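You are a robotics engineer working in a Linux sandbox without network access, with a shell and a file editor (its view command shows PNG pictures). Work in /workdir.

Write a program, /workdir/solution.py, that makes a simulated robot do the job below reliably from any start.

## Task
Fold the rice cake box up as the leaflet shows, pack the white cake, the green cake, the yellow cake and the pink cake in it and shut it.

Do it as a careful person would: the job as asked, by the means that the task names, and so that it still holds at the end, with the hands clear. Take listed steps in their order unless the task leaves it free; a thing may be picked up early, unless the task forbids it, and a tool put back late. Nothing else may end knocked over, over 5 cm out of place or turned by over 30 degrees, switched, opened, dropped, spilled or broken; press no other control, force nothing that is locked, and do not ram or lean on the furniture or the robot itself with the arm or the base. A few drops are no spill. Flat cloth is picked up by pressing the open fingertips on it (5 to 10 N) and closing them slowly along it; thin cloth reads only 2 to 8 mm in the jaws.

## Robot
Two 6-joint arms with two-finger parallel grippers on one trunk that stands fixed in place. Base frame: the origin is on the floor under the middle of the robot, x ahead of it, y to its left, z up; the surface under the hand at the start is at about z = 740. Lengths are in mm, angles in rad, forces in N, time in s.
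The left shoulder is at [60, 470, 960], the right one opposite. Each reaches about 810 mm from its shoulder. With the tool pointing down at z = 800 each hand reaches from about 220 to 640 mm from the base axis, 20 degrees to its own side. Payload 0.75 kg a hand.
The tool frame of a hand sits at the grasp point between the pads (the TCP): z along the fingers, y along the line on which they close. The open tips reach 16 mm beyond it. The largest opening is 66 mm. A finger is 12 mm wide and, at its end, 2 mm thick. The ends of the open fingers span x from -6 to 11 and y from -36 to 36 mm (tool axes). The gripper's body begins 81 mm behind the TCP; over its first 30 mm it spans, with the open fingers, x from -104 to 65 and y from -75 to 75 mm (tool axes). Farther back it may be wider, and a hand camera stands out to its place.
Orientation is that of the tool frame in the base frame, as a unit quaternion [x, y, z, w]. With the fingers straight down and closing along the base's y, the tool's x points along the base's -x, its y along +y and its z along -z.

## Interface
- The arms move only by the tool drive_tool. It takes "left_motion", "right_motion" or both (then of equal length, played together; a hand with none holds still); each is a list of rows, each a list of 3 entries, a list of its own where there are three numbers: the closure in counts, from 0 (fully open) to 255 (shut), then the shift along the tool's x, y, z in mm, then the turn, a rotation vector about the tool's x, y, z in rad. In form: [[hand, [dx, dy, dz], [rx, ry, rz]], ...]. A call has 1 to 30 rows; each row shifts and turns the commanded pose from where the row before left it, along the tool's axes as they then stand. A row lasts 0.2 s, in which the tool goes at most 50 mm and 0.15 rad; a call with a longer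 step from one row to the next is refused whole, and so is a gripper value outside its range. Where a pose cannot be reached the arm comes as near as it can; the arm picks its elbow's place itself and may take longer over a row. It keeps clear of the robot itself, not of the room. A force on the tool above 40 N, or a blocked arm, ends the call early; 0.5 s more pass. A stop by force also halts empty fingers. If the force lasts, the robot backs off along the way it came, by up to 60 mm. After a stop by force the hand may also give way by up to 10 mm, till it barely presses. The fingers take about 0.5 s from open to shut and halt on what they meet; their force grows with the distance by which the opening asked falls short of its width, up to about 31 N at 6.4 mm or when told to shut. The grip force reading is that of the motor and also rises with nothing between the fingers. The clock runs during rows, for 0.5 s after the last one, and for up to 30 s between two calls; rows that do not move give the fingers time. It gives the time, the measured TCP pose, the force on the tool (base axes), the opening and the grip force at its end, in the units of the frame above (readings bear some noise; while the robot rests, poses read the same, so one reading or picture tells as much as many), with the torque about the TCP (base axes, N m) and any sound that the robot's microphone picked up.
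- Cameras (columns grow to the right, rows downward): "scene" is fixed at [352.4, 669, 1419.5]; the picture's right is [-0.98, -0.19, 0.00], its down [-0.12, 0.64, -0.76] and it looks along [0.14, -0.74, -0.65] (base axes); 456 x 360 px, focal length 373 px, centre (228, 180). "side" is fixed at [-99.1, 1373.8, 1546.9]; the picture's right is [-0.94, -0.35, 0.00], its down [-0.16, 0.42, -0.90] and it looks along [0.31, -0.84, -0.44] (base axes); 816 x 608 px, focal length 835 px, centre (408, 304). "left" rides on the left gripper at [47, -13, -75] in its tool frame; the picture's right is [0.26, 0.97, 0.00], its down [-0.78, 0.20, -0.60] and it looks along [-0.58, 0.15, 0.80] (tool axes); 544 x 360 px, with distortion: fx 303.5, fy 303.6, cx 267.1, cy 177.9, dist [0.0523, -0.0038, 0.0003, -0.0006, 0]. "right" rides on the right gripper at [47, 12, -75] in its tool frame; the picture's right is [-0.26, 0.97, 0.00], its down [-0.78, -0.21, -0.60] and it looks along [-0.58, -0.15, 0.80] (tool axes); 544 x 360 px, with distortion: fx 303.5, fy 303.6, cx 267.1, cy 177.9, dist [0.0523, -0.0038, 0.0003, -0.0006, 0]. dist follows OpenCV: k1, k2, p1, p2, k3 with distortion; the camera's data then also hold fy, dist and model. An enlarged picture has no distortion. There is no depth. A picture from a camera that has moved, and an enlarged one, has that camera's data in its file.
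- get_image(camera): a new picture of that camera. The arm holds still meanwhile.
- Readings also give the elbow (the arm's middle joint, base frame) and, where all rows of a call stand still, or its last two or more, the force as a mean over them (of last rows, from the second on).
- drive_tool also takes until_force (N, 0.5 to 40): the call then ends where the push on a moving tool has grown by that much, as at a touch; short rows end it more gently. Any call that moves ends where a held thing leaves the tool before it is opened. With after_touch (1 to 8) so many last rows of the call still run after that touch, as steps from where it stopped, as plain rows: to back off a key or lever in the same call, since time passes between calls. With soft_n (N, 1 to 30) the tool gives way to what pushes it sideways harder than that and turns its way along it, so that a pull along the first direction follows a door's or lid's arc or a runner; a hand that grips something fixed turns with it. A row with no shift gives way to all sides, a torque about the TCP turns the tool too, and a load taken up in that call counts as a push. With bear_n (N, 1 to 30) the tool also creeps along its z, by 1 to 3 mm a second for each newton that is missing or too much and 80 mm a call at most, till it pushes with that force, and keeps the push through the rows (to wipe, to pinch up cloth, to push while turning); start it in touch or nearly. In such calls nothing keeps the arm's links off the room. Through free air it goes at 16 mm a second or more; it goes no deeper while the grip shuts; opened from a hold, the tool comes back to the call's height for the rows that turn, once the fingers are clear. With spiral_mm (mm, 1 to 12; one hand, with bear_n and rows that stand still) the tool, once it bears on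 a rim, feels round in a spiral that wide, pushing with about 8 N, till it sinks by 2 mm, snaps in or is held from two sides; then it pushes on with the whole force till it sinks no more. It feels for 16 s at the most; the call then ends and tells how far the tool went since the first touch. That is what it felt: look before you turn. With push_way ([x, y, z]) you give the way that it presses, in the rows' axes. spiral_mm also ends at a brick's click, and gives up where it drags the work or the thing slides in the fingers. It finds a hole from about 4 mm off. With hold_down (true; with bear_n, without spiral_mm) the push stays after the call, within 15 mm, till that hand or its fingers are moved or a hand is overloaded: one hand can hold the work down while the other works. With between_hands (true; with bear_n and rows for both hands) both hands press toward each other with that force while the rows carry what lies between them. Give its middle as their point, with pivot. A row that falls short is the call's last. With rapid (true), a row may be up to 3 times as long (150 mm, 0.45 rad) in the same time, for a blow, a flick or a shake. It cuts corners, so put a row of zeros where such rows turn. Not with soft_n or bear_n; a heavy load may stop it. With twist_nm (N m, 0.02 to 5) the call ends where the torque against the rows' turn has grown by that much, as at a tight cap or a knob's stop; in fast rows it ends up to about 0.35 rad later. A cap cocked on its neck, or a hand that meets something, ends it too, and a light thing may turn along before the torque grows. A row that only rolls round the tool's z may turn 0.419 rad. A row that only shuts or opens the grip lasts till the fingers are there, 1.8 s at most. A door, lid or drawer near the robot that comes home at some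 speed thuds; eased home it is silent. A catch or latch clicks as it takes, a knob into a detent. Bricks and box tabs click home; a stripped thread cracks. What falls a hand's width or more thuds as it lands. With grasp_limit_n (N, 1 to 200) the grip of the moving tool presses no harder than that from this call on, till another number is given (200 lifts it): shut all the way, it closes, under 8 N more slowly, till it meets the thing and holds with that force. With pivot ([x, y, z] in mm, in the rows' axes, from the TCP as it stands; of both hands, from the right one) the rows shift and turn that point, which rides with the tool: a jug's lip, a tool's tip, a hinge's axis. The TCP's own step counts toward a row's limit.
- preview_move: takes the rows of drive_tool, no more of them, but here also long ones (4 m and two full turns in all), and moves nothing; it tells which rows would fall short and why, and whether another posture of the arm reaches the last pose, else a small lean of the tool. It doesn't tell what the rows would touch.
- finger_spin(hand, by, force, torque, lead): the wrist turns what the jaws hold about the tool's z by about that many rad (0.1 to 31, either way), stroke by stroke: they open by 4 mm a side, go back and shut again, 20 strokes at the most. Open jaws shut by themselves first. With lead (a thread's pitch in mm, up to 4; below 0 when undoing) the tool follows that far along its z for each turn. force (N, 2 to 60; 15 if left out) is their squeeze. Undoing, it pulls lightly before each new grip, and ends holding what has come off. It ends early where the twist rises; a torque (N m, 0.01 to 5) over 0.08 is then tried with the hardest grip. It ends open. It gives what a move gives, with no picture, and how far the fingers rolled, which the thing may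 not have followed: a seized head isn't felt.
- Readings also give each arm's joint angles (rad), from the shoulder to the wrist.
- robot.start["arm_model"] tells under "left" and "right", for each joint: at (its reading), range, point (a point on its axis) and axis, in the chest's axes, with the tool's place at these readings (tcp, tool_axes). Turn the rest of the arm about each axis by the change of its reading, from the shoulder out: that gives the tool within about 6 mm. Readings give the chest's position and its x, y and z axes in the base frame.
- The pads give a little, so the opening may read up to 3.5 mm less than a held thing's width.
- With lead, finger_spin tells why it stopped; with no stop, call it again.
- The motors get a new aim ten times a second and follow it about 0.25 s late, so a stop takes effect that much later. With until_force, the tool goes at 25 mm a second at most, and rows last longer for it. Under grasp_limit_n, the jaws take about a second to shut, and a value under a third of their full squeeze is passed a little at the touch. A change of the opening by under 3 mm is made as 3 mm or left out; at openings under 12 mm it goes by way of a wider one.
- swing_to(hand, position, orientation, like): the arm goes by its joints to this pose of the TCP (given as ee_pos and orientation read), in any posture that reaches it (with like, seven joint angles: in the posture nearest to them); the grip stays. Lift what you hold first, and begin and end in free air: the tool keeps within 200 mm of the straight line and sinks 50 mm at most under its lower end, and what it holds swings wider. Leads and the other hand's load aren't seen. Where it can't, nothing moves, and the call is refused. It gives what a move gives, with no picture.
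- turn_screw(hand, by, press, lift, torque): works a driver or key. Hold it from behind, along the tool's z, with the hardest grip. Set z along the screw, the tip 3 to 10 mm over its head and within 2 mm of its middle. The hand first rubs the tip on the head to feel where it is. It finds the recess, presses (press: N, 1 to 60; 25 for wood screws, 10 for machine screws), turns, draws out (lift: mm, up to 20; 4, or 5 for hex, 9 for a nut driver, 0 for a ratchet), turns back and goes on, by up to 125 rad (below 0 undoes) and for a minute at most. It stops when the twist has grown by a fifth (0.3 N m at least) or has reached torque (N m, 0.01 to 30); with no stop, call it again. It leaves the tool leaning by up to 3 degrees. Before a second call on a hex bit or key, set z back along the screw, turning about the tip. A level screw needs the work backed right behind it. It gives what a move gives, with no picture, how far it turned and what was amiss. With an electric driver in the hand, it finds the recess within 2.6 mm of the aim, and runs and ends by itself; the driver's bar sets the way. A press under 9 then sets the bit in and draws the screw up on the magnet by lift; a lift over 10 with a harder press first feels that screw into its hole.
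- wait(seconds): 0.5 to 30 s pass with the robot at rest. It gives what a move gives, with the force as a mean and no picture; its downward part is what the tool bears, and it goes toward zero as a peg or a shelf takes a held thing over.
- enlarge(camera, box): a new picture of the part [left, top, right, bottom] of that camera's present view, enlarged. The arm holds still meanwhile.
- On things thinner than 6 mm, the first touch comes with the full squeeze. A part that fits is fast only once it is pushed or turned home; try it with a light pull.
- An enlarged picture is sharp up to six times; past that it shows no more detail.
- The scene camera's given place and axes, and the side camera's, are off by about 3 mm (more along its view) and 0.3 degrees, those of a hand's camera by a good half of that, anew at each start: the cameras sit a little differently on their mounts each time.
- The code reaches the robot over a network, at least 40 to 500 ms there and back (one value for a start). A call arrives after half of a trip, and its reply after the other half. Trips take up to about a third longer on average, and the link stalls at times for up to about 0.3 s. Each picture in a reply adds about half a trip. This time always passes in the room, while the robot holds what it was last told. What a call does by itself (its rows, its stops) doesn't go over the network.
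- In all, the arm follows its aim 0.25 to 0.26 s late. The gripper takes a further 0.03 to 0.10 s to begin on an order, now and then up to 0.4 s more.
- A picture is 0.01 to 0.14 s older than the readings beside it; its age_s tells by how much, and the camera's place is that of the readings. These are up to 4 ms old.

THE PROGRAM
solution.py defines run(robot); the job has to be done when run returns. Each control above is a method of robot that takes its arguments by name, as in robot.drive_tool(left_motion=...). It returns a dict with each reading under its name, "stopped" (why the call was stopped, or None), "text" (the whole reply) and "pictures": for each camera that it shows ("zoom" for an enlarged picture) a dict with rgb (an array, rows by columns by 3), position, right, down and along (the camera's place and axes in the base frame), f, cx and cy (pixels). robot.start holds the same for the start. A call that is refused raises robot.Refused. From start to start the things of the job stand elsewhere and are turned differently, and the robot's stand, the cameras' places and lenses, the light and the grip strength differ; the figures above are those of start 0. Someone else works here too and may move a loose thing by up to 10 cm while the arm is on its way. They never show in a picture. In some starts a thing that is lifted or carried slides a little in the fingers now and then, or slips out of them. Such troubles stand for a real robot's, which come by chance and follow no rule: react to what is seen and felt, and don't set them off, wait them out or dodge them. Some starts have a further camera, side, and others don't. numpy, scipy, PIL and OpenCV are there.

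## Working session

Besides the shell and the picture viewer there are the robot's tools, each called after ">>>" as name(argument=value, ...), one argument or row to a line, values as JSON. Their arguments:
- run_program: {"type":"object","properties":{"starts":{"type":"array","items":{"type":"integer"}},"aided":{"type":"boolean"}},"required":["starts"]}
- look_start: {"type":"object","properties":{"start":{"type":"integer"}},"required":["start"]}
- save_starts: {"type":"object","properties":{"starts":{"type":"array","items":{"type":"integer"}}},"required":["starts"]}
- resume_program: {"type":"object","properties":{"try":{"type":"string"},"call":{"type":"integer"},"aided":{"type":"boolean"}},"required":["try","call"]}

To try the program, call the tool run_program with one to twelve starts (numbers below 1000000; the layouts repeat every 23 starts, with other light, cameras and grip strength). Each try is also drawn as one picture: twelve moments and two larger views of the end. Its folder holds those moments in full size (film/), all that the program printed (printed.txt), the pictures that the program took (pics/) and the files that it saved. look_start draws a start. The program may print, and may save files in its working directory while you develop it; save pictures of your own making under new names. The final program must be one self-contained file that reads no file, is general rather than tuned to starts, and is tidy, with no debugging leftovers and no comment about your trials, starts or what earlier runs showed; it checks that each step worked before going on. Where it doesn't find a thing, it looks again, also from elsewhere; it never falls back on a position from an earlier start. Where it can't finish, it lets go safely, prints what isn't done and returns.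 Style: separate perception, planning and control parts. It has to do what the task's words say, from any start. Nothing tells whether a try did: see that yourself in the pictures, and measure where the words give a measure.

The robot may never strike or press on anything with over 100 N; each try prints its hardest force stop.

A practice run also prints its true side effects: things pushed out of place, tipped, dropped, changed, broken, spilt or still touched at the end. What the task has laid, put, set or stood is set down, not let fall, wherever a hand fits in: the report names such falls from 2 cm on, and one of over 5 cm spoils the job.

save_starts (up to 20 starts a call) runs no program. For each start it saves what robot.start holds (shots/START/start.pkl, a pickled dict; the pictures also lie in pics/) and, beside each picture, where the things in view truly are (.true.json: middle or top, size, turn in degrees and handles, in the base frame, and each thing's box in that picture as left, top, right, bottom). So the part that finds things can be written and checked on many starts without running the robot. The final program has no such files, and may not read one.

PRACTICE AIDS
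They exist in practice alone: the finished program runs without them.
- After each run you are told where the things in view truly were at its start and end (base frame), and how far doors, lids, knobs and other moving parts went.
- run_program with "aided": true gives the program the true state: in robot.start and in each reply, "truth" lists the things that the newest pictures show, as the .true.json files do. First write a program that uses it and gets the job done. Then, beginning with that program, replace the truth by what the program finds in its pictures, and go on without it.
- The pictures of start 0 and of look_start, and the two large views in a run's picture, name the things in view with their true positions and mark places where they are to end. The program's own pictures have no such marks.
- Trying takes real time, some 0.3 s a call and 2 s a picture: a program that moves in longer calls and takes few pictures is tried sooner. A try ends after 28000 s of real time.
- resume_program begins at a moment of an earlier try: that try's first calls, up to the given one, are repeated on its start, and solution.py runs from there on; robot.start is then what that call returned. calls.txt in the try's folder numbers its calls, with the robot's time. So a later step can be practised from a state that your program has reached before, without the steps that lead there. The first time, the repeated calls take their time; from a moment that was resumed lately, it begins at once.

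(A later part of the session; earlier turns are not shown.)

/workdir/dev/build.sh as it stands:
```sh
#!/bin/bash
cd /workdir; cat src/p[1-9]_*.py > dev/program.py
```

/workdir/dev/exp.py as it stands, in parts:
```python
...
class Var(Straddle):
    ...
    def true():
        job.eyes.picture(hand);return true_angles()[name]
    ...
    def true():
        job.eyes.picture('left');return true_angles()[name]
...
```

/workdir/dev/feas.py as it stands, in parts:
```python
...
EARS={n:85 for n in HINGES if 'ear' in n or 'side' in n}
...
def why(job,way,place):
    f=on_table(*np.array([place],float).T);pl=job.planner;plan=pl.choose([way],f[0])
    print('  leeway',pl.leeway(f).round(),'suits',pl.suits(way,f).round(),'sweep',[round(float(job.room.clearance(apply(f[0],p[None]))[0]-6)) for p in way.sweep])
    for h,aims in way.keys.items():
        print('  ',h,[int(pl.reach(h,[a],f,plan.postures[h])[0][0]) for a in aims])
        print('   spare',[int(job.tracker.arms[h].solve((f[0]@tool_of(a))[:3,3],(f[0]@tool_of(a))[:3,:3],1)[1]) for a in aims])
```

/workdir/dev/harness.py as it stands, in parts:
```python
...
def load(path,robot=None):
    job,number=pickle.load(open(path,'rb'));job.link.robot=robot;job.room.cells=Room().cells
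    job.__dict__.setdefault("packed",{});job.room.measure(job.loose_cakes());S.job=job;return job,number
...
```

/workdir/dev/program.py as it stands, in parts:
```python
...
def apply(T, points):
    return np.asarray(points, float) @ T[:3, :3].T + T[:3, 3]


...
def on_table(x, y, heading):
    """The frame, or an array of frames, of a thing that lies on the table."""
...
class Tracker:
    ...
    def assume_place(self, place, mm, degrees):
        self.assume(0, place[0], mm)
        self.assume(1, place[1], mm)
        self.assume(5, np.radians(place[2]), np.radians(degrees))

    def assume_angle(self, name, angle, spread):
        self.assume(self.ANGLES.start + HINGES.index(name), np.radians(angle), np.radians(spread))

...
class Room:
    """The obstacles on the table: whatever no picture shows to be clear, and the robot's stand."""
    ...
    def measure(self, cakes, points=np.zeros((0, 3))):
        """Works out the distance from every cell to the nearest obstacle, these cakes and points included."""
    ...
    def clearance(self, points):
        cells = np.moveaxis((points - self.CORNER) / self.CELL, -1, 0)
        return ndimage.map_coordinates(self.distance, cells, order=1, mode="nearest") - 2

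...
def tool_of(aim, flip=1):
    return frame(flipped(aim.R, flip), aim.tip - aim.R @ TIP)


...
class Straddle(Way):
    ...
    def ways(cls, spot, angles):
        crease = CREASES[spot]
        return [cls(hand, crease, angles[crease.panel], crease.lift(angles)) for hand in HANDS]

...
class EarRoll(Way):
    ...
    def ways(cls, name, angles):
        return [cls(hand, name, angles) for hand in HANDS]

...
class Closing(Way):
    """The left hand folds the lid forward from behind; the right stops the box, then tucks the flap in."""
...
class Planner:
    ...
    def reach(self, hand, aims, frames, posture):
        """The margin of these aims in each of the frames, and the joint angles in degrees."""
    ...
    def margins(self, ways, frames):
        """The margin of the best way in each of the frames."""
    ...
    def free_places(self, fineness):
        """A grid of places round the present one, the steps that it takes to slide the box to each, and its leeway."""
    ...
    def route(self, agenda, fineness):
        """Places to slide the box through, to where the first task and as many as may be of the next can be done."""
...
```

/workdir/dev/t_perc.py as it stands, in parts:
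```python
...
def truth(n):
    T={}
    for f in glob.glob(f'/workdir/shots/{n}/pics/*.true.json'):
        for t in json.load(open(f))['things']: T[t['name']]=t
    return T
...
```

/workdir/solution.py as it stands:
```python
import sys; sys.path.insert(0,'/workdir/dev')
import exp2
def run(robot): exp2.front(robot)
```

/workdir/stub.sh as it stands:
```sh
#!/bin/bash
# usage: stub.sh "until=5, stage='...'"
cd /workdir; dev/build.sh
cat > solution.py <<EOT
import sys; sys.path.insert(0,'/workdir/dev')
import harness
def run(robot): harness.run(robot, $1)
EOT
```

```bash
cd /workdir/dev; cat > diag.py <<'E'
from feas import *
job,_=load(glob.glob('/workdir/runs/071_start32/stage01*')[0])
for n,x in {**EARS,'front':90,'top':80,'inner':99,'back':30,'lid':1,'left wing':85,'right wing':85,'flap':70}.items(): job.tracker.assume_angle(n,x,1)
job.tracker.assume_place(vec(382,50,84),1,1)
job.room.measure([])
p,steps,lw=job.planner.free_places(1)
print(np.isfinite(steps).sum(),lw[23,23,25])
for k in (25,24,23,22,20):
    print('heading',p[0,0,k,2],'x',p[16,0,0,0],'..',p[30,0,0,0],'y',p[0,19,0,1],'..',p[0,33,0,1])
    for i in range(16,31): print(' '.join(f'{lw[i,j,k]:3.0f}' + ('*' if np.isfinite(steps[i,j,k]) else ' ') for j in range(19,34)))
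E
python3 diag.py | head -50
```

```text
4740 19.44961166381836
heading 84.0000050202664 x 284.0 .. 480.0 y -6.0 .. 190.0
-10  -10  -10   -5   -4   -4   -4   -4   -4   -4   -4   -4   -4   -4   -4 
-10  -10  -10   -3   10*  10*  10*  10*  10*  10*  10*  10*  10*  10*  10*
-10  -10  -10   -1   12*  24*  24*  24*  24*  24*  24*  24*  24*  24*  24*
-10  -10  -10   -1   13*  27*  38*  38*  38*  38*  38*  38*  38*  38*  38*
-10  -10  -10    1   15*  28*  42*  52*  52*  52*  52*  52*  52*  52*  43*
-10  -10  -10    3   17*  30*  43*  57*  66*  66*  66*  66*  66*  55*  41*
-10  -10  -10    4   18*  32*  46*  59*  73*  80*  80*  80*  67*  53*  40*
  0    0   -9    5*  19*  33*  47*  61*  75*  89*  91*  77*  63*  50*  37*
  0    0   -9    5*  19*  33*  47*  61*  75*  89*  89*  75*  61*  47*  33*
  0    0    0    7*  21*  34*  48*  62*  76*  90*  87*  74*  60*  46*  32*
  0    0    0    0   22*  36*  50*  64*  78*  92*  86*  73*  59*  45*  31*
  0    0    0    0    0   37*  51*  65*  79*  93*  85*  71*  57*  43*  29*
  0    0    0    0    0    0   52*  66*  80*  94*  83*  69*  55*  41*  28*
  0    0    0    0    0    0    0   67*  81*  95*  82*  68*  54*  41*  27*
  0    0    0    0    0    0    0    0   83*  95*  81*  67*  53*  39*  25*
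heading 78.0000050202664 x 284.0 .. 480.0 y -6.0 .. 190.0
-10  -10  -10  -10  -10  -10  -10  -10  -10  -10  -10  -10  -10  -10  -10 
-10  -10  -10  -10    2    4    4    4    4    4    4    4    4    4    4 
-10  -10  -10   -8    6*  18*  18*  18*  18*  18*  18*  18*  18*  18*  18*
-10  -10  -10   -5    8*  21*  32*  32*  32*  32*  32*  32*  32*  32*  32*
-10  -10  -10   -3   10*  24*  38*  46*  46*  46*  46*  46*  46*  46*  46*
-10  -10  -10   -2   12*  26*  40*  54*  60*  60*  60*  60*  60*  58*  45*
-10  -10  -10   -2   12*  26*  40*  54*  68*  74*  74*  74*  69*  56*  42*
  0    0  -10   -2   12*  26*  40*  54*  68*  82*  88*  80*  66*  52*  39*
  0    0  -10   -2   12*  26*  40*  54*  68*  82*  90*  77*  63*  50*  36*
  0    0    0   -2   12*  26*  40*  54*  68*  82*  87*  74*  61*  47*  33*
  0    0    0    0   16*  28*  42*  55*  69*  83*  85*  71*  57*  43*  30*
  0    0    0    0    0   31*  44*  58*  72*  86*  82*  69*  55*  41*  28*
  0    0    0    0    0    0   48*  61*  75*  88*  81*  67*  53*  39*  25*
  0    0    0    0    0    0    0   64*  78*  91*  79*  65*  51*  37*  24*
  0    0    0    0    0    0    0    0   78*  89*  76*  62*  48*  35*  22*
heading 72.0000050202664 x 284.0 .. 480.0 y -6.0 .. 190.0
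-10  -10  -10  -10  -10  -10  -10  -10  -10  -10  -10  -10  -10  -10  -10 
-10  -10  -10  -10   -5   -1   -1   -1   -1   -1   -1   -1   -1   -1   -1 
-10  -10  -10  -10   -5    9*  13*  13*  13*  13*  13*  13*  13*  13*  13*
-10  -10  -10  -10    1   14*  26*  27*  27*  27*  27*  27*  27*  27*  27*
-10  -10  -10   -9    5*  17*  30*  41*  41*  41*  41*  41*  41*  41*  41*
-10  -10  -10   -9    5*  19*  33*  47*  55*  55*  55*  55*  55*  55*  44*
-10  -10  -10   -9    5*  19*  33*  47*  61*  69*  69*  69*  66*  53*  40*
  0    0  -10   -9    5*  19*  33*  47*  61*  75*  83*  75*  62*  49*  36*
  0    0  -10   -9    5*  19*  33*  47*  61*  75*  85*  72*  58*  45*  31*
  0    0    0   -9    5*  19*  33*  47*  61*  75*  82*  68*  54*  41*  28*
  0    0    0    0    6*  19*  33*  47*  61*  75*  81*  67*  53*  39*  25*
  0    0    0    0    0   24*  36*  50*  63*  77*  80*  67*  53*  39*  25*
  0    0    0    0    0    0   41*  54*  67*  80*  77*  63*  49*  36*  23*
  0    0    0    0    0    0    0   57*  71*  84*  73*  59*  46*  33*  20*
  0    0    0    0    0    0    0    0   71*  85*  71*  57*  43*  29*  15*
heading 66.0000050202664 x 284.0 .. 480.0 y -6.0 .. 190.0
```

```bash
cd /workdir/dev; cat > diag.py <<'E'
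from feas import *
job,_=load(glob.glob('/workdir/runs/071_start32/stage01*')[0])
job.tracker,job.room.heights=pickle.load(open('/tmp/end_071_start32.pkl','rb'));job.planner.tracker=job.tracker
for n,x in {'back':30,'lid':1,'flap':70}.items(): job.tracker.assume_angle(n,x,1)
job.tracker.assume_place(vec(382,50,84),1,1)
job.room.measure([])
p,steps,lw=job.planner.free_places(1)
ok=np.isfinite(steps);ways=Closing.ways(job.angles)
m=np.minimum(job.planner.margins(ways,on_table(*p[ok].T)),lw[ok])
for i in np.argsort(-m)[:6]: print(p[ok][i].round(),m[i],steps[ok][i])
why(job,ways[0],(380,130,54))
print(job.planner.route([ways],1)[-1])
E
python3 diag.py; grep -A12 "shutting" ../t/dry/log.txt | tail -14
```

```text
[340.  50.  78.] -1.0040532799848734e-05 3.0
[354.  50.  78.] -1.0040532799848734e-05 2.0
[368.  50.  78.] -1.0040532799848734e-05 1.0
[340.  64.  78.] -0.46770477294921875 3.0
[326.  50.  78.] -3.4902915954589844 4.0
[382.  50.  78.] -3.5608768463134766 1.0
  leeway [69.] suits [24.] sweep []
   left [-42, -42, 22, 22, 22, 22]
   spare [91, 104, 184, 204, 224, 180]
   right [22, 18, 16, 22, 19]
   spare [217, 188, 188, 155, 225]
[368.          50.          78.00000502]
61 seated 0 d=4 lift=0 A/B [75 108 3.0] [140 108 -0.5] gap 66.0 F [0.1 -0.1 0.2] q [33, 44, 82, 0, 57, -81]
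66 pry 50 -4:52/7/0 12:48/7/0 22:45/7/0 30:42/7/0 38:39/7/0
--
431 = shutting the lid
431 route [382 51 84] -> [368 51 78] 2 1s
431 reach Slide m=22 l-1+1
436 gripped l A/B [-78 9.9 27.6] [-78 9.9 27.6] gap 0.0 F [-0.1 -0.1 0.2] q [59, 61, 43, 0, 77, 46] 7.0
440 route [368 50 78] -> [351 50 76] 4 2s
440 reach Slide m=22 l-1+1
444 gripped l A/B [-78 9.9 27.6] [-78 9.9 27.6] gap 0.0 F [-0.1 -0.1 0.2] q [60, 57, 51, 0, 73, 42] 7.0
448 reach Closing m=5 l+1+1 r+1-1
451 swing right [47 7.0 0.0 128 -41 -38 20.0] [47 7.0 128 -41 -38 20.0]
468 swing right [21.0 -7.0 0.0 146 115 63 20.0] [21.0 -7.0 146 115 63 20.0]
469 t 1140.1
```

```bash
cd /workdir/dev; cat >> diag.py <<'E'
h=job.room.heights
print('y',Room.CORNER[1]+10*np.arange(100,141,2))
for i in range(20,76,3): print(i*10,' '.join(f'{v:3.0f}' for v in h[i,100:141:2]))
T=on_table(380.,130.,54.)
for a in ways[0].keys['left'][:2]:
    t=T@tool_of(a);b=apply(t,HAND_BALLS[:,:3]);print((b-[0,0,740]).round().tolist(),(job.room.clearance(b)-HAND_BALLS[:,3]).round())
    print(np.degrees(job.planner.reach('left',[a],T[None],Posture(1,1))[1]*np.pi/180).round(), np.degrees(job.tracker.arms['left'].limits).round().tolist())
E
python3 diag.py | tail -26; python3 -c "
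import json,glob
for t in json.load(open(glob.glob('/workdir/shots/9/pics/*scene*.true.json')[0])).get('things',[]):
    if 'box' not in t['name'] and 'cake' not in t['name']: print(t['name'],t.get('centre'),t.get('size'))"
```

```text
[368.          50.          78.00000502]
y [300. 320. 340. 360. 380. 400. 420. 440. 460. 480. 500. 520. 540. 560.
 580. 600. 620. 640. 660. 680. 700.]
200   0   0   0   0   0   0   0   0   0   0   0   0   0   0   0   0   0   0   0   0
230   0   0   0   0   0   0   0   0   0   0   0   0   0   0   0   0   0   0   0   0
260   0   0   0   0   0   0   0   0   0   0   0   0   0   0   0   0   0   0   0   0
290   0   0   0   0   0   0   0   0   0   0   0   0   0   0   0   0   0   0   0   0
320   0   0   0   0   0   0   0   0   0   0   0   0   0   0   0   0   0   0   0   0
350   0   0   0   0   0   0   0   0   0   0   0   0   0   0   0   0   0   0   0   0
380   0   0   0   0   0   0   0   0   0   0   0   0   0   0   0   0   0   0   0   0
410   0   0   0   0   0   0   0   0   0   0 100 100 100 400 400 400 400 400 400 400
440   0   0   0   0   0   0   0   0   0   0 140 400 400 400 400 400 400 400 400 400
470   0   0   0   0   0   0   0   0   0   0 400 400 400 400 400 400 400 400 400 400
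500   0   0   0   0   0   0   0   0   0 400 400 400 400 400 400 400 400 400 400 400
530   0   0   0   0   0   0   0   0   0 400 400 400 400 400 400 400 400 400 400 400
560   0   0   0   0   0   0   0   0   0 400 400 400 400 400 400 400 400 400 400 400
590   0   0   0   0   0   0   0   0   0 400 400 400 400 400 400 400 400 400 400 400
620   0   0   0   0   0   0   0   0   0   0 400 400 400 400 400 400 400 400 400 400
650   0   0   0   0   0   0   0   0   0   0 400 400 400 400 400 400 400 400 400 400
680   0   0   0   0   0   0   0   0   0   0 400 400 400 400 400 400 400 400 400 400
710   0   0   0   0   0   0   0   0   0   0   0   0   0   0 400 400 400 400 400 400
740  80  60  60  40  20   0   0   0   0   0   0   0   0   0   0   0   0   0 400 400
[[581.0, 424.0, 138.0], [547.0, 377.0, 186.0], [581.0, 459.0, 162.0], [542.0, 405.0, 219.0], [587.0, 501.0, 186.0], [536.0, 431.0, 260.0], [572.0, 479.0, 209.0], [552.0, 452.0, 237.0], [524.0, 464.0, 195.0], [634.0, 458.0, 266.0], [570.0, 498.0, 259.0], [564.0, 539.0, 295.0]] [ 42.  89.  -3.  51. -23.  26. -25.   2.  -8.  -0. -36. -38.]
[[[ -8.  39.  75.  46.  79. -56.]]] [[-175.0, 175.0], [-104.0, 70.0], [2.0, 178.0], [-175.0, 175.0], [-105.0, 126.0], [-175.0, 175.0]]
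[[574.0, 415.0, 48.0], [540.0, 368.0, 96.0], [574.0, 450.0, 72.0], [535.0, 395.0, 129.0], [580.0, 491.0, 96.0], [529.0, 421.0, 170.0], [564.0, 470.0, 119.0], [545.0, 442.0, 147.0], [517.0, 454.0, 105.0], [627.0, 449.0, 176.0], [563.0, 488.0, 169.0], [557.0, 529.0, 205.0]] [ 51.  98.   6.  61. -23.  36. -16.  12.   2.   8. -36. -38.]
[[[ -7.  46.  80.  49.  70. -65.]]] [[-175.0, 175.0], [-104.0, 70.0], [2.0, 178.0], [-175.0, 175.0], [-105.0, 126.0], [-175.0, 175.0]]
```

```bash
cd /workdir/dev; python3 - <<'E'
from t_perc import truth
import collections
d=collections.defaultdict(list)
for n in range(23):
    try: T=truth(n)
    except Exception as e: continue
    for k,t in T.items():
        if 'rice cake box' not in k and 'cake' not in k.split()[-1:]: d[k].append((t.get('centre') or t.get('top'),t.get('size')))
for k,v in d.items(): print(k,len(v),v[0],set(tuple(x[1]) for x in v if x[1]))
print([ (k,t.get('centre')) for k,t in truth(9).items() if 'cake' not in k])
E
sed -n 372,386p ../src/p2_perception.py
```

```text
cake board 20 ([410.0, -219.0, 746.0], [220.0, 220.0, 12.0]) {(220.0, 220.0, 12.0)}
[]
            for (picture, _), evidence in zip(views, maps)])
        cell = np.unravel_index(scores.sum(axis=0).argmax(), scores.shape[1:])
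        each = scores[:, cell[0], cell[1]]
        finds.append((each.sum(), Cake(*(centre[:2] + (vec(*cell) - cells) * step), yaw, floor, each.max())))
    return max(finds)[1]


class Room:
    """The obstacles on the table: whatever no picture shows to be clear, and the robot's stand."""

    CORNER, CELL, SHAPE = vec(0, -700, TABLE), 10.0, (95, 140, 40)
    EDGE = 210.0

    def __init__(self):
        self.cells = self.CORNER + self.CELL * np.moveaxis(np.indices(self.SHAPE, "f4"), 0, -1)
```

View /workdir/start0/pics/000_side.png

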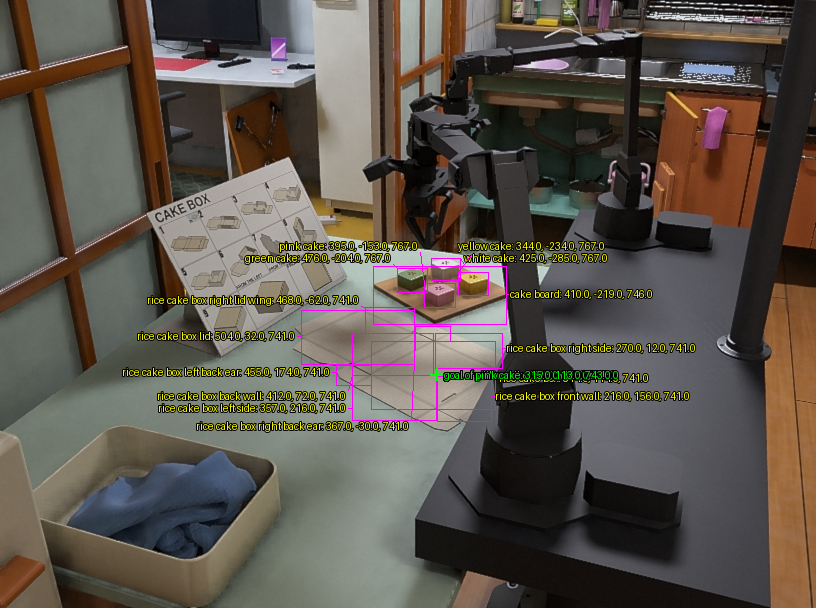

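```bash
cd /workdir; ./stub.sh ""
```

```text
(no output)
```

>>> run_program(
  starts=[46,47,48,49,50,51,52,53,54,55,56,57],
  aided=true,
)

```text
start 46: the program ran to its end; ended at 1268 s after 782 calls; force stops 2, the hardest at 40 N; side effects: none; picture: runs/083_start46/film.png
truly, at the start (base frame, mm): rice cake box middle [314.0, 114.0, 741.0], turned -113.0 degrees; white cake middle [425.0, -285.0, 767.0], turned 56.0 degrees; rice cake box inside top [315.0, 113.0, 743.0], turned -113.0 degrees; green cake middle [476.0, -204.0, 767.0], turned 64.0 degrees; yellow cake middle [344.0, -234.0, 767.0], turned 52.0 degrees; pink cake middle [395.0, -153.0, 767.0], turned 60.0 degrees; rice cake box back wall middle [412.0, 72.0, 741.0], turned to -0.0 degrees (shut 90.0, open 0.0); rice cake box right side middle [270.0, 12.0, 741.0], turned to 0.0 degrees (shut 90.0, open 0.0); rice cake box right back ear middle [367.0, -30.0, 741.0], turned to 0.0 degrees (shut 90.0, open 0.0); rice cake box left side middle [357.0, 216.0, 741.0], turned to 0.0 degrees (shut 90.0, open 0.0); rice cake box left back ear middle [455.0, 174.0, 741.0], turned to 0.0 degrees (shut 90.0, open 0.0); rice cake box lid middle [504.0, 32.0, 741.0], turned to 0.0 degrees (shut 90.0, open 0.0); rice cake box front wall middle [216.0, 156.0, 741.0], turned to -0.0 degrees (shut 90.0, open 0.0); rice cake box right lid wing middle [468.0, -62.0, 741.0], turned to 0.0 degrees (shut 90.0, open 0.0); rice cake box right front ear middle [171.0, 54.0, 741.0], turned to -0.0 degrees (shut 90.0, open 0.0); rice cake box wall top middle [190.0, 166.0, 741.0], turned to -0.0 degrees (shut 90.0, open 0.0)
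truly, at the end (base frame, mm): rice cake box middle [391.0, 68.0, 741.0], turned -30.0 degrees; white cake middle [380.0, 119.0, 758.0], turned -119.0 degrees; rice cake box inside top [391.0, 69.0, 743.0], turned -30.0 degrees; green cake middle [348.0, 64.0, 758.0], turned -29.0 degrees; yellow cake middle [436.0, 84.0, 758.0], turned 150.0 degrees; pink cake middle [405.0, 32.0, 758.0], turned 61.0 degrees; rice cake box lid middle [396.0, 77.0, 810.0], turned to 79.2 degrees (shut 90.0, open 0.0); rice cake box left back ear middle [378.0, 165.0, 766.0], turned to 89.3 degrees (shut 90.0, open 0.0); rice cake box lid flap middle [357.0, 8.0, 810.0], turned to 89.0 degrees (shut 90.0, open 0.0); rice cake box back wall middle [432.0, 140.0, 766.0], turned to 86.0 degrees (shut 90.0, open 0.0); rice cake box wall top middle [352.0, -1.0, 791.0], turned to 89.9 degrees (shut 90.0, open 0.0); rice cake box left lid wing middle [321.0, 111.0, 793.0], turned to 88.9 degrees (shut 90.0, open 0.0); rice cake box front wall middle [350.0, -3.0, 766.0], turned to 89.4 degrees (shut 90.0, open 0.0); rice cake box inner wall middle [354.0, 3.0, 766.0], turned to 89.3 degrees (shut 90.0, open 0.0); rice cake box left side middle [315.0, 111.0, 766.0], turned to 89.1 degrees (shut 90.0, open 0.0); rice cake box right back ear middle [481.0, 106.0, 766.0], turned to 89.3 degrees (shut 90.0, open 0.0)
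truly, parts that move: rice cake box back wall turns from 90 (shut) to 0 (open) degrees: -0 at the start, -6.7 to 90.5 on the way, 86 at the end; rice cake box right side turns from 90 (shut) to 0 (open) degrees: 0 at the start, 0 to 146.6 on the way, 89 at the end; rice cake box right back ear turns from 90 (shut) to 0 (open) degrees: 0 at the start, -23.8 to 158.7 on the way, 89.3 at the end; rice cake box left side turns from 90 (shut) to 0 (open) degrees: 0 at the start, -0.2 to 146.1 on the way, 89.1 at the end; rice cake box left back ear turns from 90 (shut) to 0 (open) degrees: 0 at the start, -24.3 to 155.4 on the way, 89.3 at the end; rice cake box lid turns from 90 (shut) to 0 (open) degrees: 0 at the start, -0.5 to 87.3 on the way, 79.2 at the end; rice cake box front wall turns from 90 (shut) to 0 (open) degrees: -0 at the start, -0 to 90.5 on the way, 89.4 at the end; rice cake box right lid wing turns from 90 (shut) to 0 (open) degrees: 0 at the start, 0 to 169.8 on the way, 92.7 at the end
END

start 47: the program ran to its end; ended at 1051 s after 664 calls; force stops 4, the hardest at 42 N; side effects: none; picture: runs/083_start47/film.png
truly, at the start (base frame, mm): rice cake box middle [379.0, 185.0, 741.0], turned -81.0 degrees; white cake middle [490.0, -224.0, 767.0], turned 96.0 degrees; rice cake box inside top [380.0, 185.0, 743.0], turned -81.0 degrees; green cake middle [477.0, -129.0, 767.0], turned 104.0 degrees; yellow cake middle [395.0, -237.0, 767.0], turned 92.0 degrees; pink cake middle [381.0, -142.0, 767.0], turned 100.0 degrees; rice cake box front wall middle [274.0, 169.0, 741.0], turned to -0.0 degrees (shut 90.0, open 0.0); rice cake box wall top middle [246.0, 164.0, 741.0], turned to -0.0 degrees (shut 90.0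, open 0.0); rice cake box right front ear middle [290.0, 59.0, 741.0], turned to -0.0 degrees (shut 90.0, open 0.0); rice cake box right side middle [396.0, 75.0, 741.0], turned to 0.0 degrees (shut 90.0, open 0.0); rice cake box inner wall middle [219.0, 160.0, 741.0], turned to -0.0 degrees (shut 90.0, open 0.0); rice cake box left front ear middle [255.0, 278.0, 741.0], turned to -0.0 degrees (shut 90.0, open 0.0); rice cake box left side middle [362.0, 295.0, 741.0], turned to 0.0 degrees (shut 90.0, open 0.0); cake board middle [436.0, -183.0, 746.0], turned 98.0 degrees; rice cake box back wall middle [484.0, 202.0, 741.0], turned to -0.0 degrees (shut 90.0, open 0.0); rice cake box right back ear middle [500.0, 92.0, 741.0], turned to 0.0 degrees (shut 90.0, open 0.0)
truly, at the end (base frame, mm): rice cake box middle [357.0, 173.0, 741.0], turned -23.0 degrees; white cake middle [490.0, -224.0, 767.0], turned 96.0 degrees; rice cake box inside top [358.0, 174.0, 743.0], turned -23.0 degrees; green cake middle [477.0, -129.0, 767.0], turned 104.0 degrees; yellow cake middle [395.0, -237.0, 767.0], turned 92.0 degrees; pink cake middle [381.0, -142.0, 767.0], turned 100.0 degrees; rice cake box left back ear middle [335.0, 274.0, 767.0], turned to 77.2 degrees (shut 90.0, open 0.0); rice cake box right back ear middle [447.0, 228.0, 767.0], turned to 73.6 degrees (shut 90.0, open 0.0); rice cake box left lid wing middle [359.0, 385.0, 794.0], turned to 91.7 degrees (shut 90.0, open 0.0); rice cake box left side middle [277.0, 207.0, 766.0], turned to 88.4 degrees (shut 90.0, open 0.0); rice cake box back wall middle [399.0, 270.0, 743.0], turned to 3.9 degrees (shut 90.0, open 0.0); rice cake box wall top middle [327.0, 101.0, 792.0], turned to 72.0 degrees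 (shut 90.0, open 0.0); rice cake box lid middle [436.0, 357.0, 776.0], turned to 19.8 degrees (shut 90.0, open 0.0); rice cake box right lid wing middle [510.0, 321.0, 794.0], turned to 90.0 degrees (shut 90.0, open 0.0); rice cake box right side middle [438.0, 138.0, 766.0], turned to 88.4 degrees (shut 90.0, open 0.0); rice cake box lid flap middle [464.0, 422.0, 826.0], turned to 64.8 degrees (shut 90.0, open 0.0)
truly, parts that move: rice cake box front wall turns from 90 (shut) to 0 (open) degrees: -0 at the start, -0.1 to 90.7 on the way, 89.7 at the end; rice cake box wall top turns from 90 (shut) to 0 (open) degrees: -0 at the start, -0 to 97.6 on the way, 72 at the end; rice cake box right front ear turns from 90 (shut) to 0 (open) degrees: -0 at the start, -17.3 to 153.7 on the way, 89.6 at the end; rice cake box right side turns from 90 (shut) to 0 (open) degrees: 0 at the start, 0 to 144.8 on the way, 88.4 at the end; rice cake box inner wall turns from 90 (shut) to 0 (open) degrees: -0 at the start, -0.1 to 109.1 on the way, 106.8 at the end; rice cake box left front ear turns from 90 (shut) to 0 (open) degrees: -0 at the start, -22.4 to 158.5 on the way, 89.6 at the end; rice cake box left side turns from 90 (shut) to 0 (open) degrees: 0 at the start, -0.2 to 145.5 on the way, 88.4 at the end; rice cake box back wall turns from 90 (shut) to 0 (open) degrees: -0 at the start, -6.1 to 18.6 on the way, 3.9 at the end
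GIVEN UP at 17 the back wall does not take a crease

start 48: the program ran to its end; ended at 1064 s after 698 calls; force stops 2, the hardest at 40 N; side effects: none; picture: runs/083_start48/film.png
truly, at the start (base frame, mm): rice cake box middle [321.0, 238.0, 741.0], turned -89.0 degrees; white cake middle [445.0, -125.0, 767.0], turned 112.0 degrees; rice cake box inside top [323.0, 238.0, 743.0], turned -89.0 degrees; green cake middle [406.0, -37.0, 767.0], turned 120.0 degrees; yellow cake middle [357.0, -164.0, 767.0], turned 108.0 degrees; pink cake middle [318.0, -76.0, 767.0], turned 116.0 degrees; cake board middle [381.0, -101.0, 746.0], turned 114.0 degrees; rice cake box back wall middle [427.0, 241.0, 741.0], turned to -0.0 degrees (shut 90.0, open 0.0); rice cake box left back ear middle [424.0, 352.0, 741.0], turned to 0.0 degrees (shut 90.0, open 0.0); rice cake box left side middle [318.0, 350.0, 741.0], turned to 0.0 degrees (shut 90.0, open 0.0); rice cake box right back ear middle [429.0, 130.0, 741.0], turned to 0.0 degrees (shut 90.0, open 0.0); rice cake box right side middle [324.0, 127.0, 741.0], turned to 0.0 degrees (shut 90.0, open 0.0); rice cake box lid middle [528.0, 243.0, 741.0], turned to 0.0 degrees (shut 90.0, open 0.0); rice cake box front wall middle [215.0, 236.0, 741.0], turned to -0.0 degrees (shut 90.0, open 0.0); rice cake box left lid wing middle [529.0, 344.0, 741.0], turned to 0.0 degrees (shut 90.0, open 0.0); rice cake box right lid wing middle [534.0, 143.0, 741.0], turned to 0.0 degrees (shut 90.0, open 0.0)
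truly, at the end (base frame, mm): rice cake box middle [308.0, 193.0, 741.0], turned -6.0 degrees; white cake middle [445.0, -125.0, 767.0], turned 112.0 degrees; rice cake box inside top [308.0, 194.0, 743.0], turned -6.0 degrees; green cake middle [406.0, -37.0, 767.0], turned 120.0 degrees; yellow cake middle [360.0, -126.0, 767.0], turned 111.0 degrees; pink cake middle [318.0, -76.0, 767.0], turned 116.0 degrees; rice cake box inner wall middle [295.0, 70.0, 781.0], turned to 56.7 degrees (shut 90.0, open 0.0); rice cake box left front ear middle [239.0, 116.0, 769.0], turned to 79.4 degrees (shut 90.0, open 0.0); rice cake box right front ear middle [360.0, 103.0, 769.0], turned to 78.9 degrees (shut 90.0, open 0.0); rice cake box wall top middle [295.0, 62.0, 756.0], turned to 41.9 degrees (shut 90.0, open 0.0); rice cake box front wall middle [297.0, 88.0, 747.0], turned to 13.9 degrees (shut 90.0, open 0.0); rice cake box left side middle [219.0, 202.0, 766.0], turned to 84.6 degrees (shut 90.0, open 0.0); rice cake box right side middle [397.0, 184.0, 766.0], turned to 83.8 degrees (shut 90.0, open 0.0); rice cake box left back ear middle [254.0, 283.0, 768.0], turned to 76.1 degrees (shut 90.0, open 0.0); rice cake box right back ear middle [379.0, 272.0, 769.0], turned to 73.7 degrees (shut 90.0, open 0.0); rice cake box back wall middle [319.0, 298.0, 744.0], turned to 5.3 degrees (shut 90.0, open 0.0)
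truly, parts that move: rice cake box back wall turns from 90 (shut) to 0 (open) degrees: -0 at the start, -9 to 21.5 on the way, 5.3 at the end; rice cake box left back ear turns from 90 (shut) to 0 (open) degrees: 0 at the start, -27.4 to 150.6 on the way, 76.1 at the end; rice cake box left side turns from 90 (shut) to 0 (open) degrees: 0 at the start, -0.2 to 147.8 on the way, 84.6 at the end; rice cake box right back ear turns from 90 (shut) to 0 (open) degrees: 0 at the start, -26.2 to 145.3 on the way, 73.7 at the end; rice cake box right side turns from 90 (shut) to 0 (open) degrees: 0 at the start, 0 to 145.5 on the way, 83.8 at the end; rice cake box lid turns from 90 (shut) to 0 (open) degrees: 0 at the start, -0.5 to 11.1 on the way, 11.1 at the end; rice cake box front wall turns from 90 (shut) to 0 (open) degrees: -0 at the start, -0.1 to 90.6 on the way, 13.9 at the end; rice cake box left lid wing turns from 90 (shut) to 0 (open) degrees: 0 at the start, 0 to 168.8 on the way, 89 at the end
GIVEN UP at 17 the back wall does not take a crease

start 49: the program ran to its end; ended at 358 s after 164 calls; force stops 0; side effects: none; picture: runs/083_start49/film.png
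truly, at the start (base frame, mm): rice cake box middle [291.0, 102.0, 741.0], turned -108.0 degrees; white cake middle [434.0, -360.0, 767.0], turned 62.0 degrees; rice cake box inside top [292.0, 102.0, 743.0], turned -108.0 degrees; green cake middle [477.0, -274.0, 767.0], turned 70.0 degrees; yellow cake middle [348.0, -318.0, 767.0], turned 58.0 degrees; pink cake middle [390.0, -232.0, 767.0], turned 66.0 degrees; cake board middle [412.0, -296.0, 746.0], turned 64.0 degrees; rice cake box right side middle [256.0, -3.0, 741.0], turned to 0.0 degrees (shut 90.0, open 0.0); rice cake box right back ear middle [356.0, -36.0, 741.0], turned to 0.0 degrees (shut 90.0, open 0.0); rice cake box back wall middle [391.0, 69.0, 741.0], turned to -0.0 degrees (shut 90.0, open 0.0); rice cake box right front ear middle [154.0, 30.0, 741.0], turned to -0.0 degrees (shut 90.0, open 0.0); rice cake box front wall middle [190.0, 135.0, 741.0], turned to -0.0 degrees (shut 90.0, open 0.0); rice cake box wall top middle [163.0, 144.0, 741.0], turned to -0.0 degrees (shut 90.0, open 0.0); rice cake box right lid wing middle [459.0, -59.0, 741.0], turned to 0.0 degrees (shut 90.0, open 0.0); rice cake box lid middle [487.0, 37.0, 741.0], turned to 0.0 degrees (shut 90.0, open 0.0); rice cake box left side middle [325.0, 208.0, 741.0], turned to 0.0 degrees (shut 90.0, open 0.0)
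truly, at the end (base frame, mm): rice cake box middle [339.0, 100.0, 741.0], turned -24.0 degrees; white cake middle [434.0, -360.0, 767.0], turned 62.0 degrees; rice cake box inside top [340.0, 102.0, 743.0], turned -24.0 degrees; green cake middle [477.0, -274.0, 767.0], turned 70.0 degrees; yellow cake middle [348.0, -318.0, 767.0], turned 58.0 degrees; pink cake middle [390.0, -232.0, 767.0], turned 66.0 degrees; rice cake box left side middle [257.0, 137.0, 766.0], turned to 82.6 degrees (shut 90.0, open 0.0); rice cake box left back ear middle [299.0, 234.0, 766.0], turned to -3.5 degrees (shut 90.0, open 0.0); rice cake box left front ear middle [209.0, 41.0, 765.0], turned to -8.5 degrees (shut 90.0, open 0.0); rice cake box front wall middle [295.0, 4.0, 742.0], turned to 0.6 degrees (shut 90.0, open 0.0); rice cake box back wall middle [383.0, 197.0, 742.0], turned to 0.0 degrees (shut 90.0, open 0.0); rice cake box wall top middle [284.0, -22.0, 742.0], turned to 0.6 degrees (shut 90.0, open 0.0); rice cake box inner wall middle [273.0, -47.0, 743.0], turned to -0.0 degrees (shut 90.0, open 0.0); rice cake box left lid wing middle [334.0, 334.0, 742.0], turned to 0.3 degrees (shut 90.0, open 0.0); rice cake box right side middle [440.0, 55.0, 742.0], turned to 0.4 degrees (shut 90.0, open 0.0); rice cake box lid middle [424.0, 289.0, 742.0], turned to -0.0 degrees (shut 90.0, open 0.0)
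truly, parts that move: rice cake box right side turns from 90 (shut) to 0 (open) degrees: 0 at the start, 0 to 0.5 on the way, 0.4 at the end; rice cake box right back ear turns from 90 (shut) to 0 (open) degrees: 0 at the start, 0 to 0.3 on the way, 0.3 at the end; rice cake box back wall turns from 90 (shut) to 0 (open) degrees: -0 at the start, -8.3 to 0.4 on the way, 0 at the end; rice cake box right front ear turns from 90 (shut) to 0 (open) degrees: -0 at the start, -0 to 1.1 on the way, 1.1 at the end; rice cake box front wall turns from 90 (shut) to 0 (open) degrees: -0 at the start, -0.1 to 2.1 on the way, 0.6 at the end; rice cake box wall top turns from 90 (shut) to 0 (open) degrees: -0 at the start, -0 to 0.7 on the way, 0.6 at the end; rice cake box right lid wing turns from 90 (shut) to 0 (open) degrees: 0 at the start, 0 to 0.1 on the way, 0.1 at the end; rice cake box lid turns from 90 (shut) to 0 (open) degrees: 0 at the start, -0.3 to 0.1 on the way, -0 at the end
GIVEN UP at 4 the box is out of reach

start 50: the program ran to its end; ended at 1254 s after 754 calls; force stops 2, the hardest at 40 N; side effects: none; picture: runs/083_start50/film.png
truly, at the start (base frame, mm): rice cake box middle [440.0, 220.0, 741.0], turned -33.0 degrees; white cake middle [457.0, -176.0, 767.0], turned 87.0 degrees; rice cake box inside top [441.0, 222.0, 743.0], turned -33.0 degrees; green cake middle [458.0, -80.0, 767.0], turned 95.0 degrees; yellow cake middle [361.0, -175.0, 767.0], turned 83.0 degrees; pink cake middle [362.0, -79.0, 767.0], turned 91.0 degrees; rice cake box front wall middle [382.0, 131.0, 741.0], turned to -0.0 degrees (shut 90.0, open 0.0); rice cake box wall top middle [367.0, 108.0, 741.0], turned to -0.0 degrees (shut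 90.0, open 0.0); rice cake box inner wall middle [352.0, 85.0, 741.0], turned to -0.0 degrees (shut 90.0, open 0.0); rice cake box left front ear middle [288.0, 191.0, 741.0], turned to -0.0 degrees (shut 90.0, open 0.0); rice cake box right front ear middle [475.0, 70.0, 741.0], turned to -0.0 degrees (shut 90.0, open 0.0); rice cake box left side middle [347.0, 281.0, 741.0], turned to 0.0 degrees (shut 90.0, open 0.0); rice cake box right side middle [533.0, 160.0, 741.0], turned to 0.0 degrees (shut 90.0, open 0.0); cake board middle [410.0, -128.0, 746.0], turned 89.0 degrees; rice cake box back wall middle [498.0, 310.0, 741.0], turned to -0.0 degrees (shut 90.0, open 0.0); rice cake box left back ear middle [405.0, 369.0, 741.0], turned to 0.0 degrees (shut 90.0, open 0.0)
truly, at the end (base frame, mm): rice cake box middle [360.0, 113.0, 741.0], turned -27.0 degrees; white cake middle [343.0, 160.0, 758.0], turned 153.0 degrees; rice cake box inside top [361.0, 114.0, 743.0], turned -27.0 degrees; green cake middle [314.0, 103.0, 758.0], turned 154.0 degrees; yellow cake middle [404.0, 129.0, 758.0], turned -27.0 degrees; pink cake middle [376.0, 72.0, 758.0], turned 63.0 degrees; cake board middle [410.0, -128.0, 746.0], turned 89.0 degrees; rice cake box left back ear middle [342.0, 209.0, 766.0], turned to 90.2 degrees (shut 90.0, open 0.0); rice cake box back wall middle [397.0, 186.0, 766.0], turned to 87.9 degrees (shut 90.0, open 0.0); rice cake box left lid wing middle [289.0, 154.0, 768.0], turned to 91.9 degrees (shut 90.0, open 0.0); rice cake box left side middle [282.0, 152.0, 766.0], turned to 89.7 degrees (shut 90.0, open 0.0); rice cake box wall top middle [324.0, 43.0, 792.0], turned to 72.9 degrees (shut 90.0, open 0.0); rice cake box right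 front ear middle [375.0, 17.0, 766.0], turned to 89.6 degrees (shut 90.0, open 0.0); rice cake box lid middle [363.0, 119.0, 787.0], turned to 94.6 degrees (shut 90.0, open 0.0); rice cake box front wall middle [323.0, 40.0, 766.0], turned to 89.7 degrees (shut 90.0, open 0.0); rice cake box inner wall middle [326.0, 46.0, 768.0], turned to 105.9 degrees (shut 90.0, open 0.0)
truly, parts that move: rice cake box front wall turns from 90 (shut) to 0 (open) degrees: -0 at the start, -0.1 to 90.5 on the way, 89.7 at the end; rice cake box wall top turns from 90 (shut) to 0 (open) degrees: -0 at the start, -0 to 97.4 on the way, 72.9 at the end; rice cake box inner wall turns from 90 (shut) to 0 (open) degrees: -0 at the start, -0 to 109.1 on the way, 105.9 at the end; rice cake box left front ear turns from 90 (shut) to 0 (open) degrees: -0 at the start, -28.5 to 148.4 on the way, 89.6 at the end; rice cake box right front ear turns from 90 (shut) to 0 (open) degrees: -0 at the start, -21.7 to 157.6 on the way, 89.6 at the end; rice cake box left side turns from 90 (shut) to 0 (open) degrees: 0 at the start, -0.3 to 148.8 on the way, 89.7 at the end; rice cake box right side turns from 90 (shut) to 0 (open) degrees: 0 at the start, 0 to 146.2 on the way, 89.7 at the end; rice cake box back wall turns from 90 (shut) to 0 (open) degrees: -0 at the start, -5.2 to 90.5 on the way, 87.9 at the end
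END

start 51: the program ran to its end; ended at 1099 s after 684 calls; force stops 1, the hardest at 40 N; side effects: none; picture: runs/083_start51/film.png
truly, at the start (base frame, mm): rice cake box middle [356.0, 287.0, 741.0], turned -67.0 degrees; white cake middle [457.0, -85.0, 767.0], turned -157.0 degrees; rice cake box inside top [357.0, 287.0, 743.0], turned -67.0 degrees; green cake middle [369.0, -125.0, 767.0], turned -149.0 degrees; yellow cake middle [497.0, -172.0, 767.0], turned -161.0 degrees; pink cake middle [409.0, -212.0, 767.0], turned -153.0 degrees; rice cake box right side middle [399.0, 184.0, 741.0], turned to 0.0 degrees (shut 90.0, open 0.0); rice cake box right front ear middle [300.0, 143.0, 741.0], turned to -0.0 degrees (shut 90.0, open 0.0); rice cake box front wall middle [258.0, 245.0, 741.0], turned to -0.0 degrees (shut 90.0, open 0.0); rice cake box right back ear middle [496.0, 225.0, 741.0], turned to 0.0 degrees (shut 90.0, open 0.0); rice cake box wall top middle [232.0, 234.0, 741.0], turned to -0.0 degrees (shut 90.0, open 0.0); rice cake box back wall middle [454.0, 328.0, 741.0], turned to -0.0 degrees (shut 90.0, open 0.0); rice cake box inner wall middle [207.0, 224.0, 741.0], turned to 0.0 degrees (shut 90.0, open 0.0); cake board middle [433.0, -149.0, 746.0], turned -155.0 degrees; rice cake box left side middle [313.0, 389.0, 741.0], turned to 0.0 degrees (shut 90.0, open 0.0); rice cake box left front ear middle [214.0, 347.0, 741.0], turned to -0.0 degrees (shut 90.0, open 0.0)
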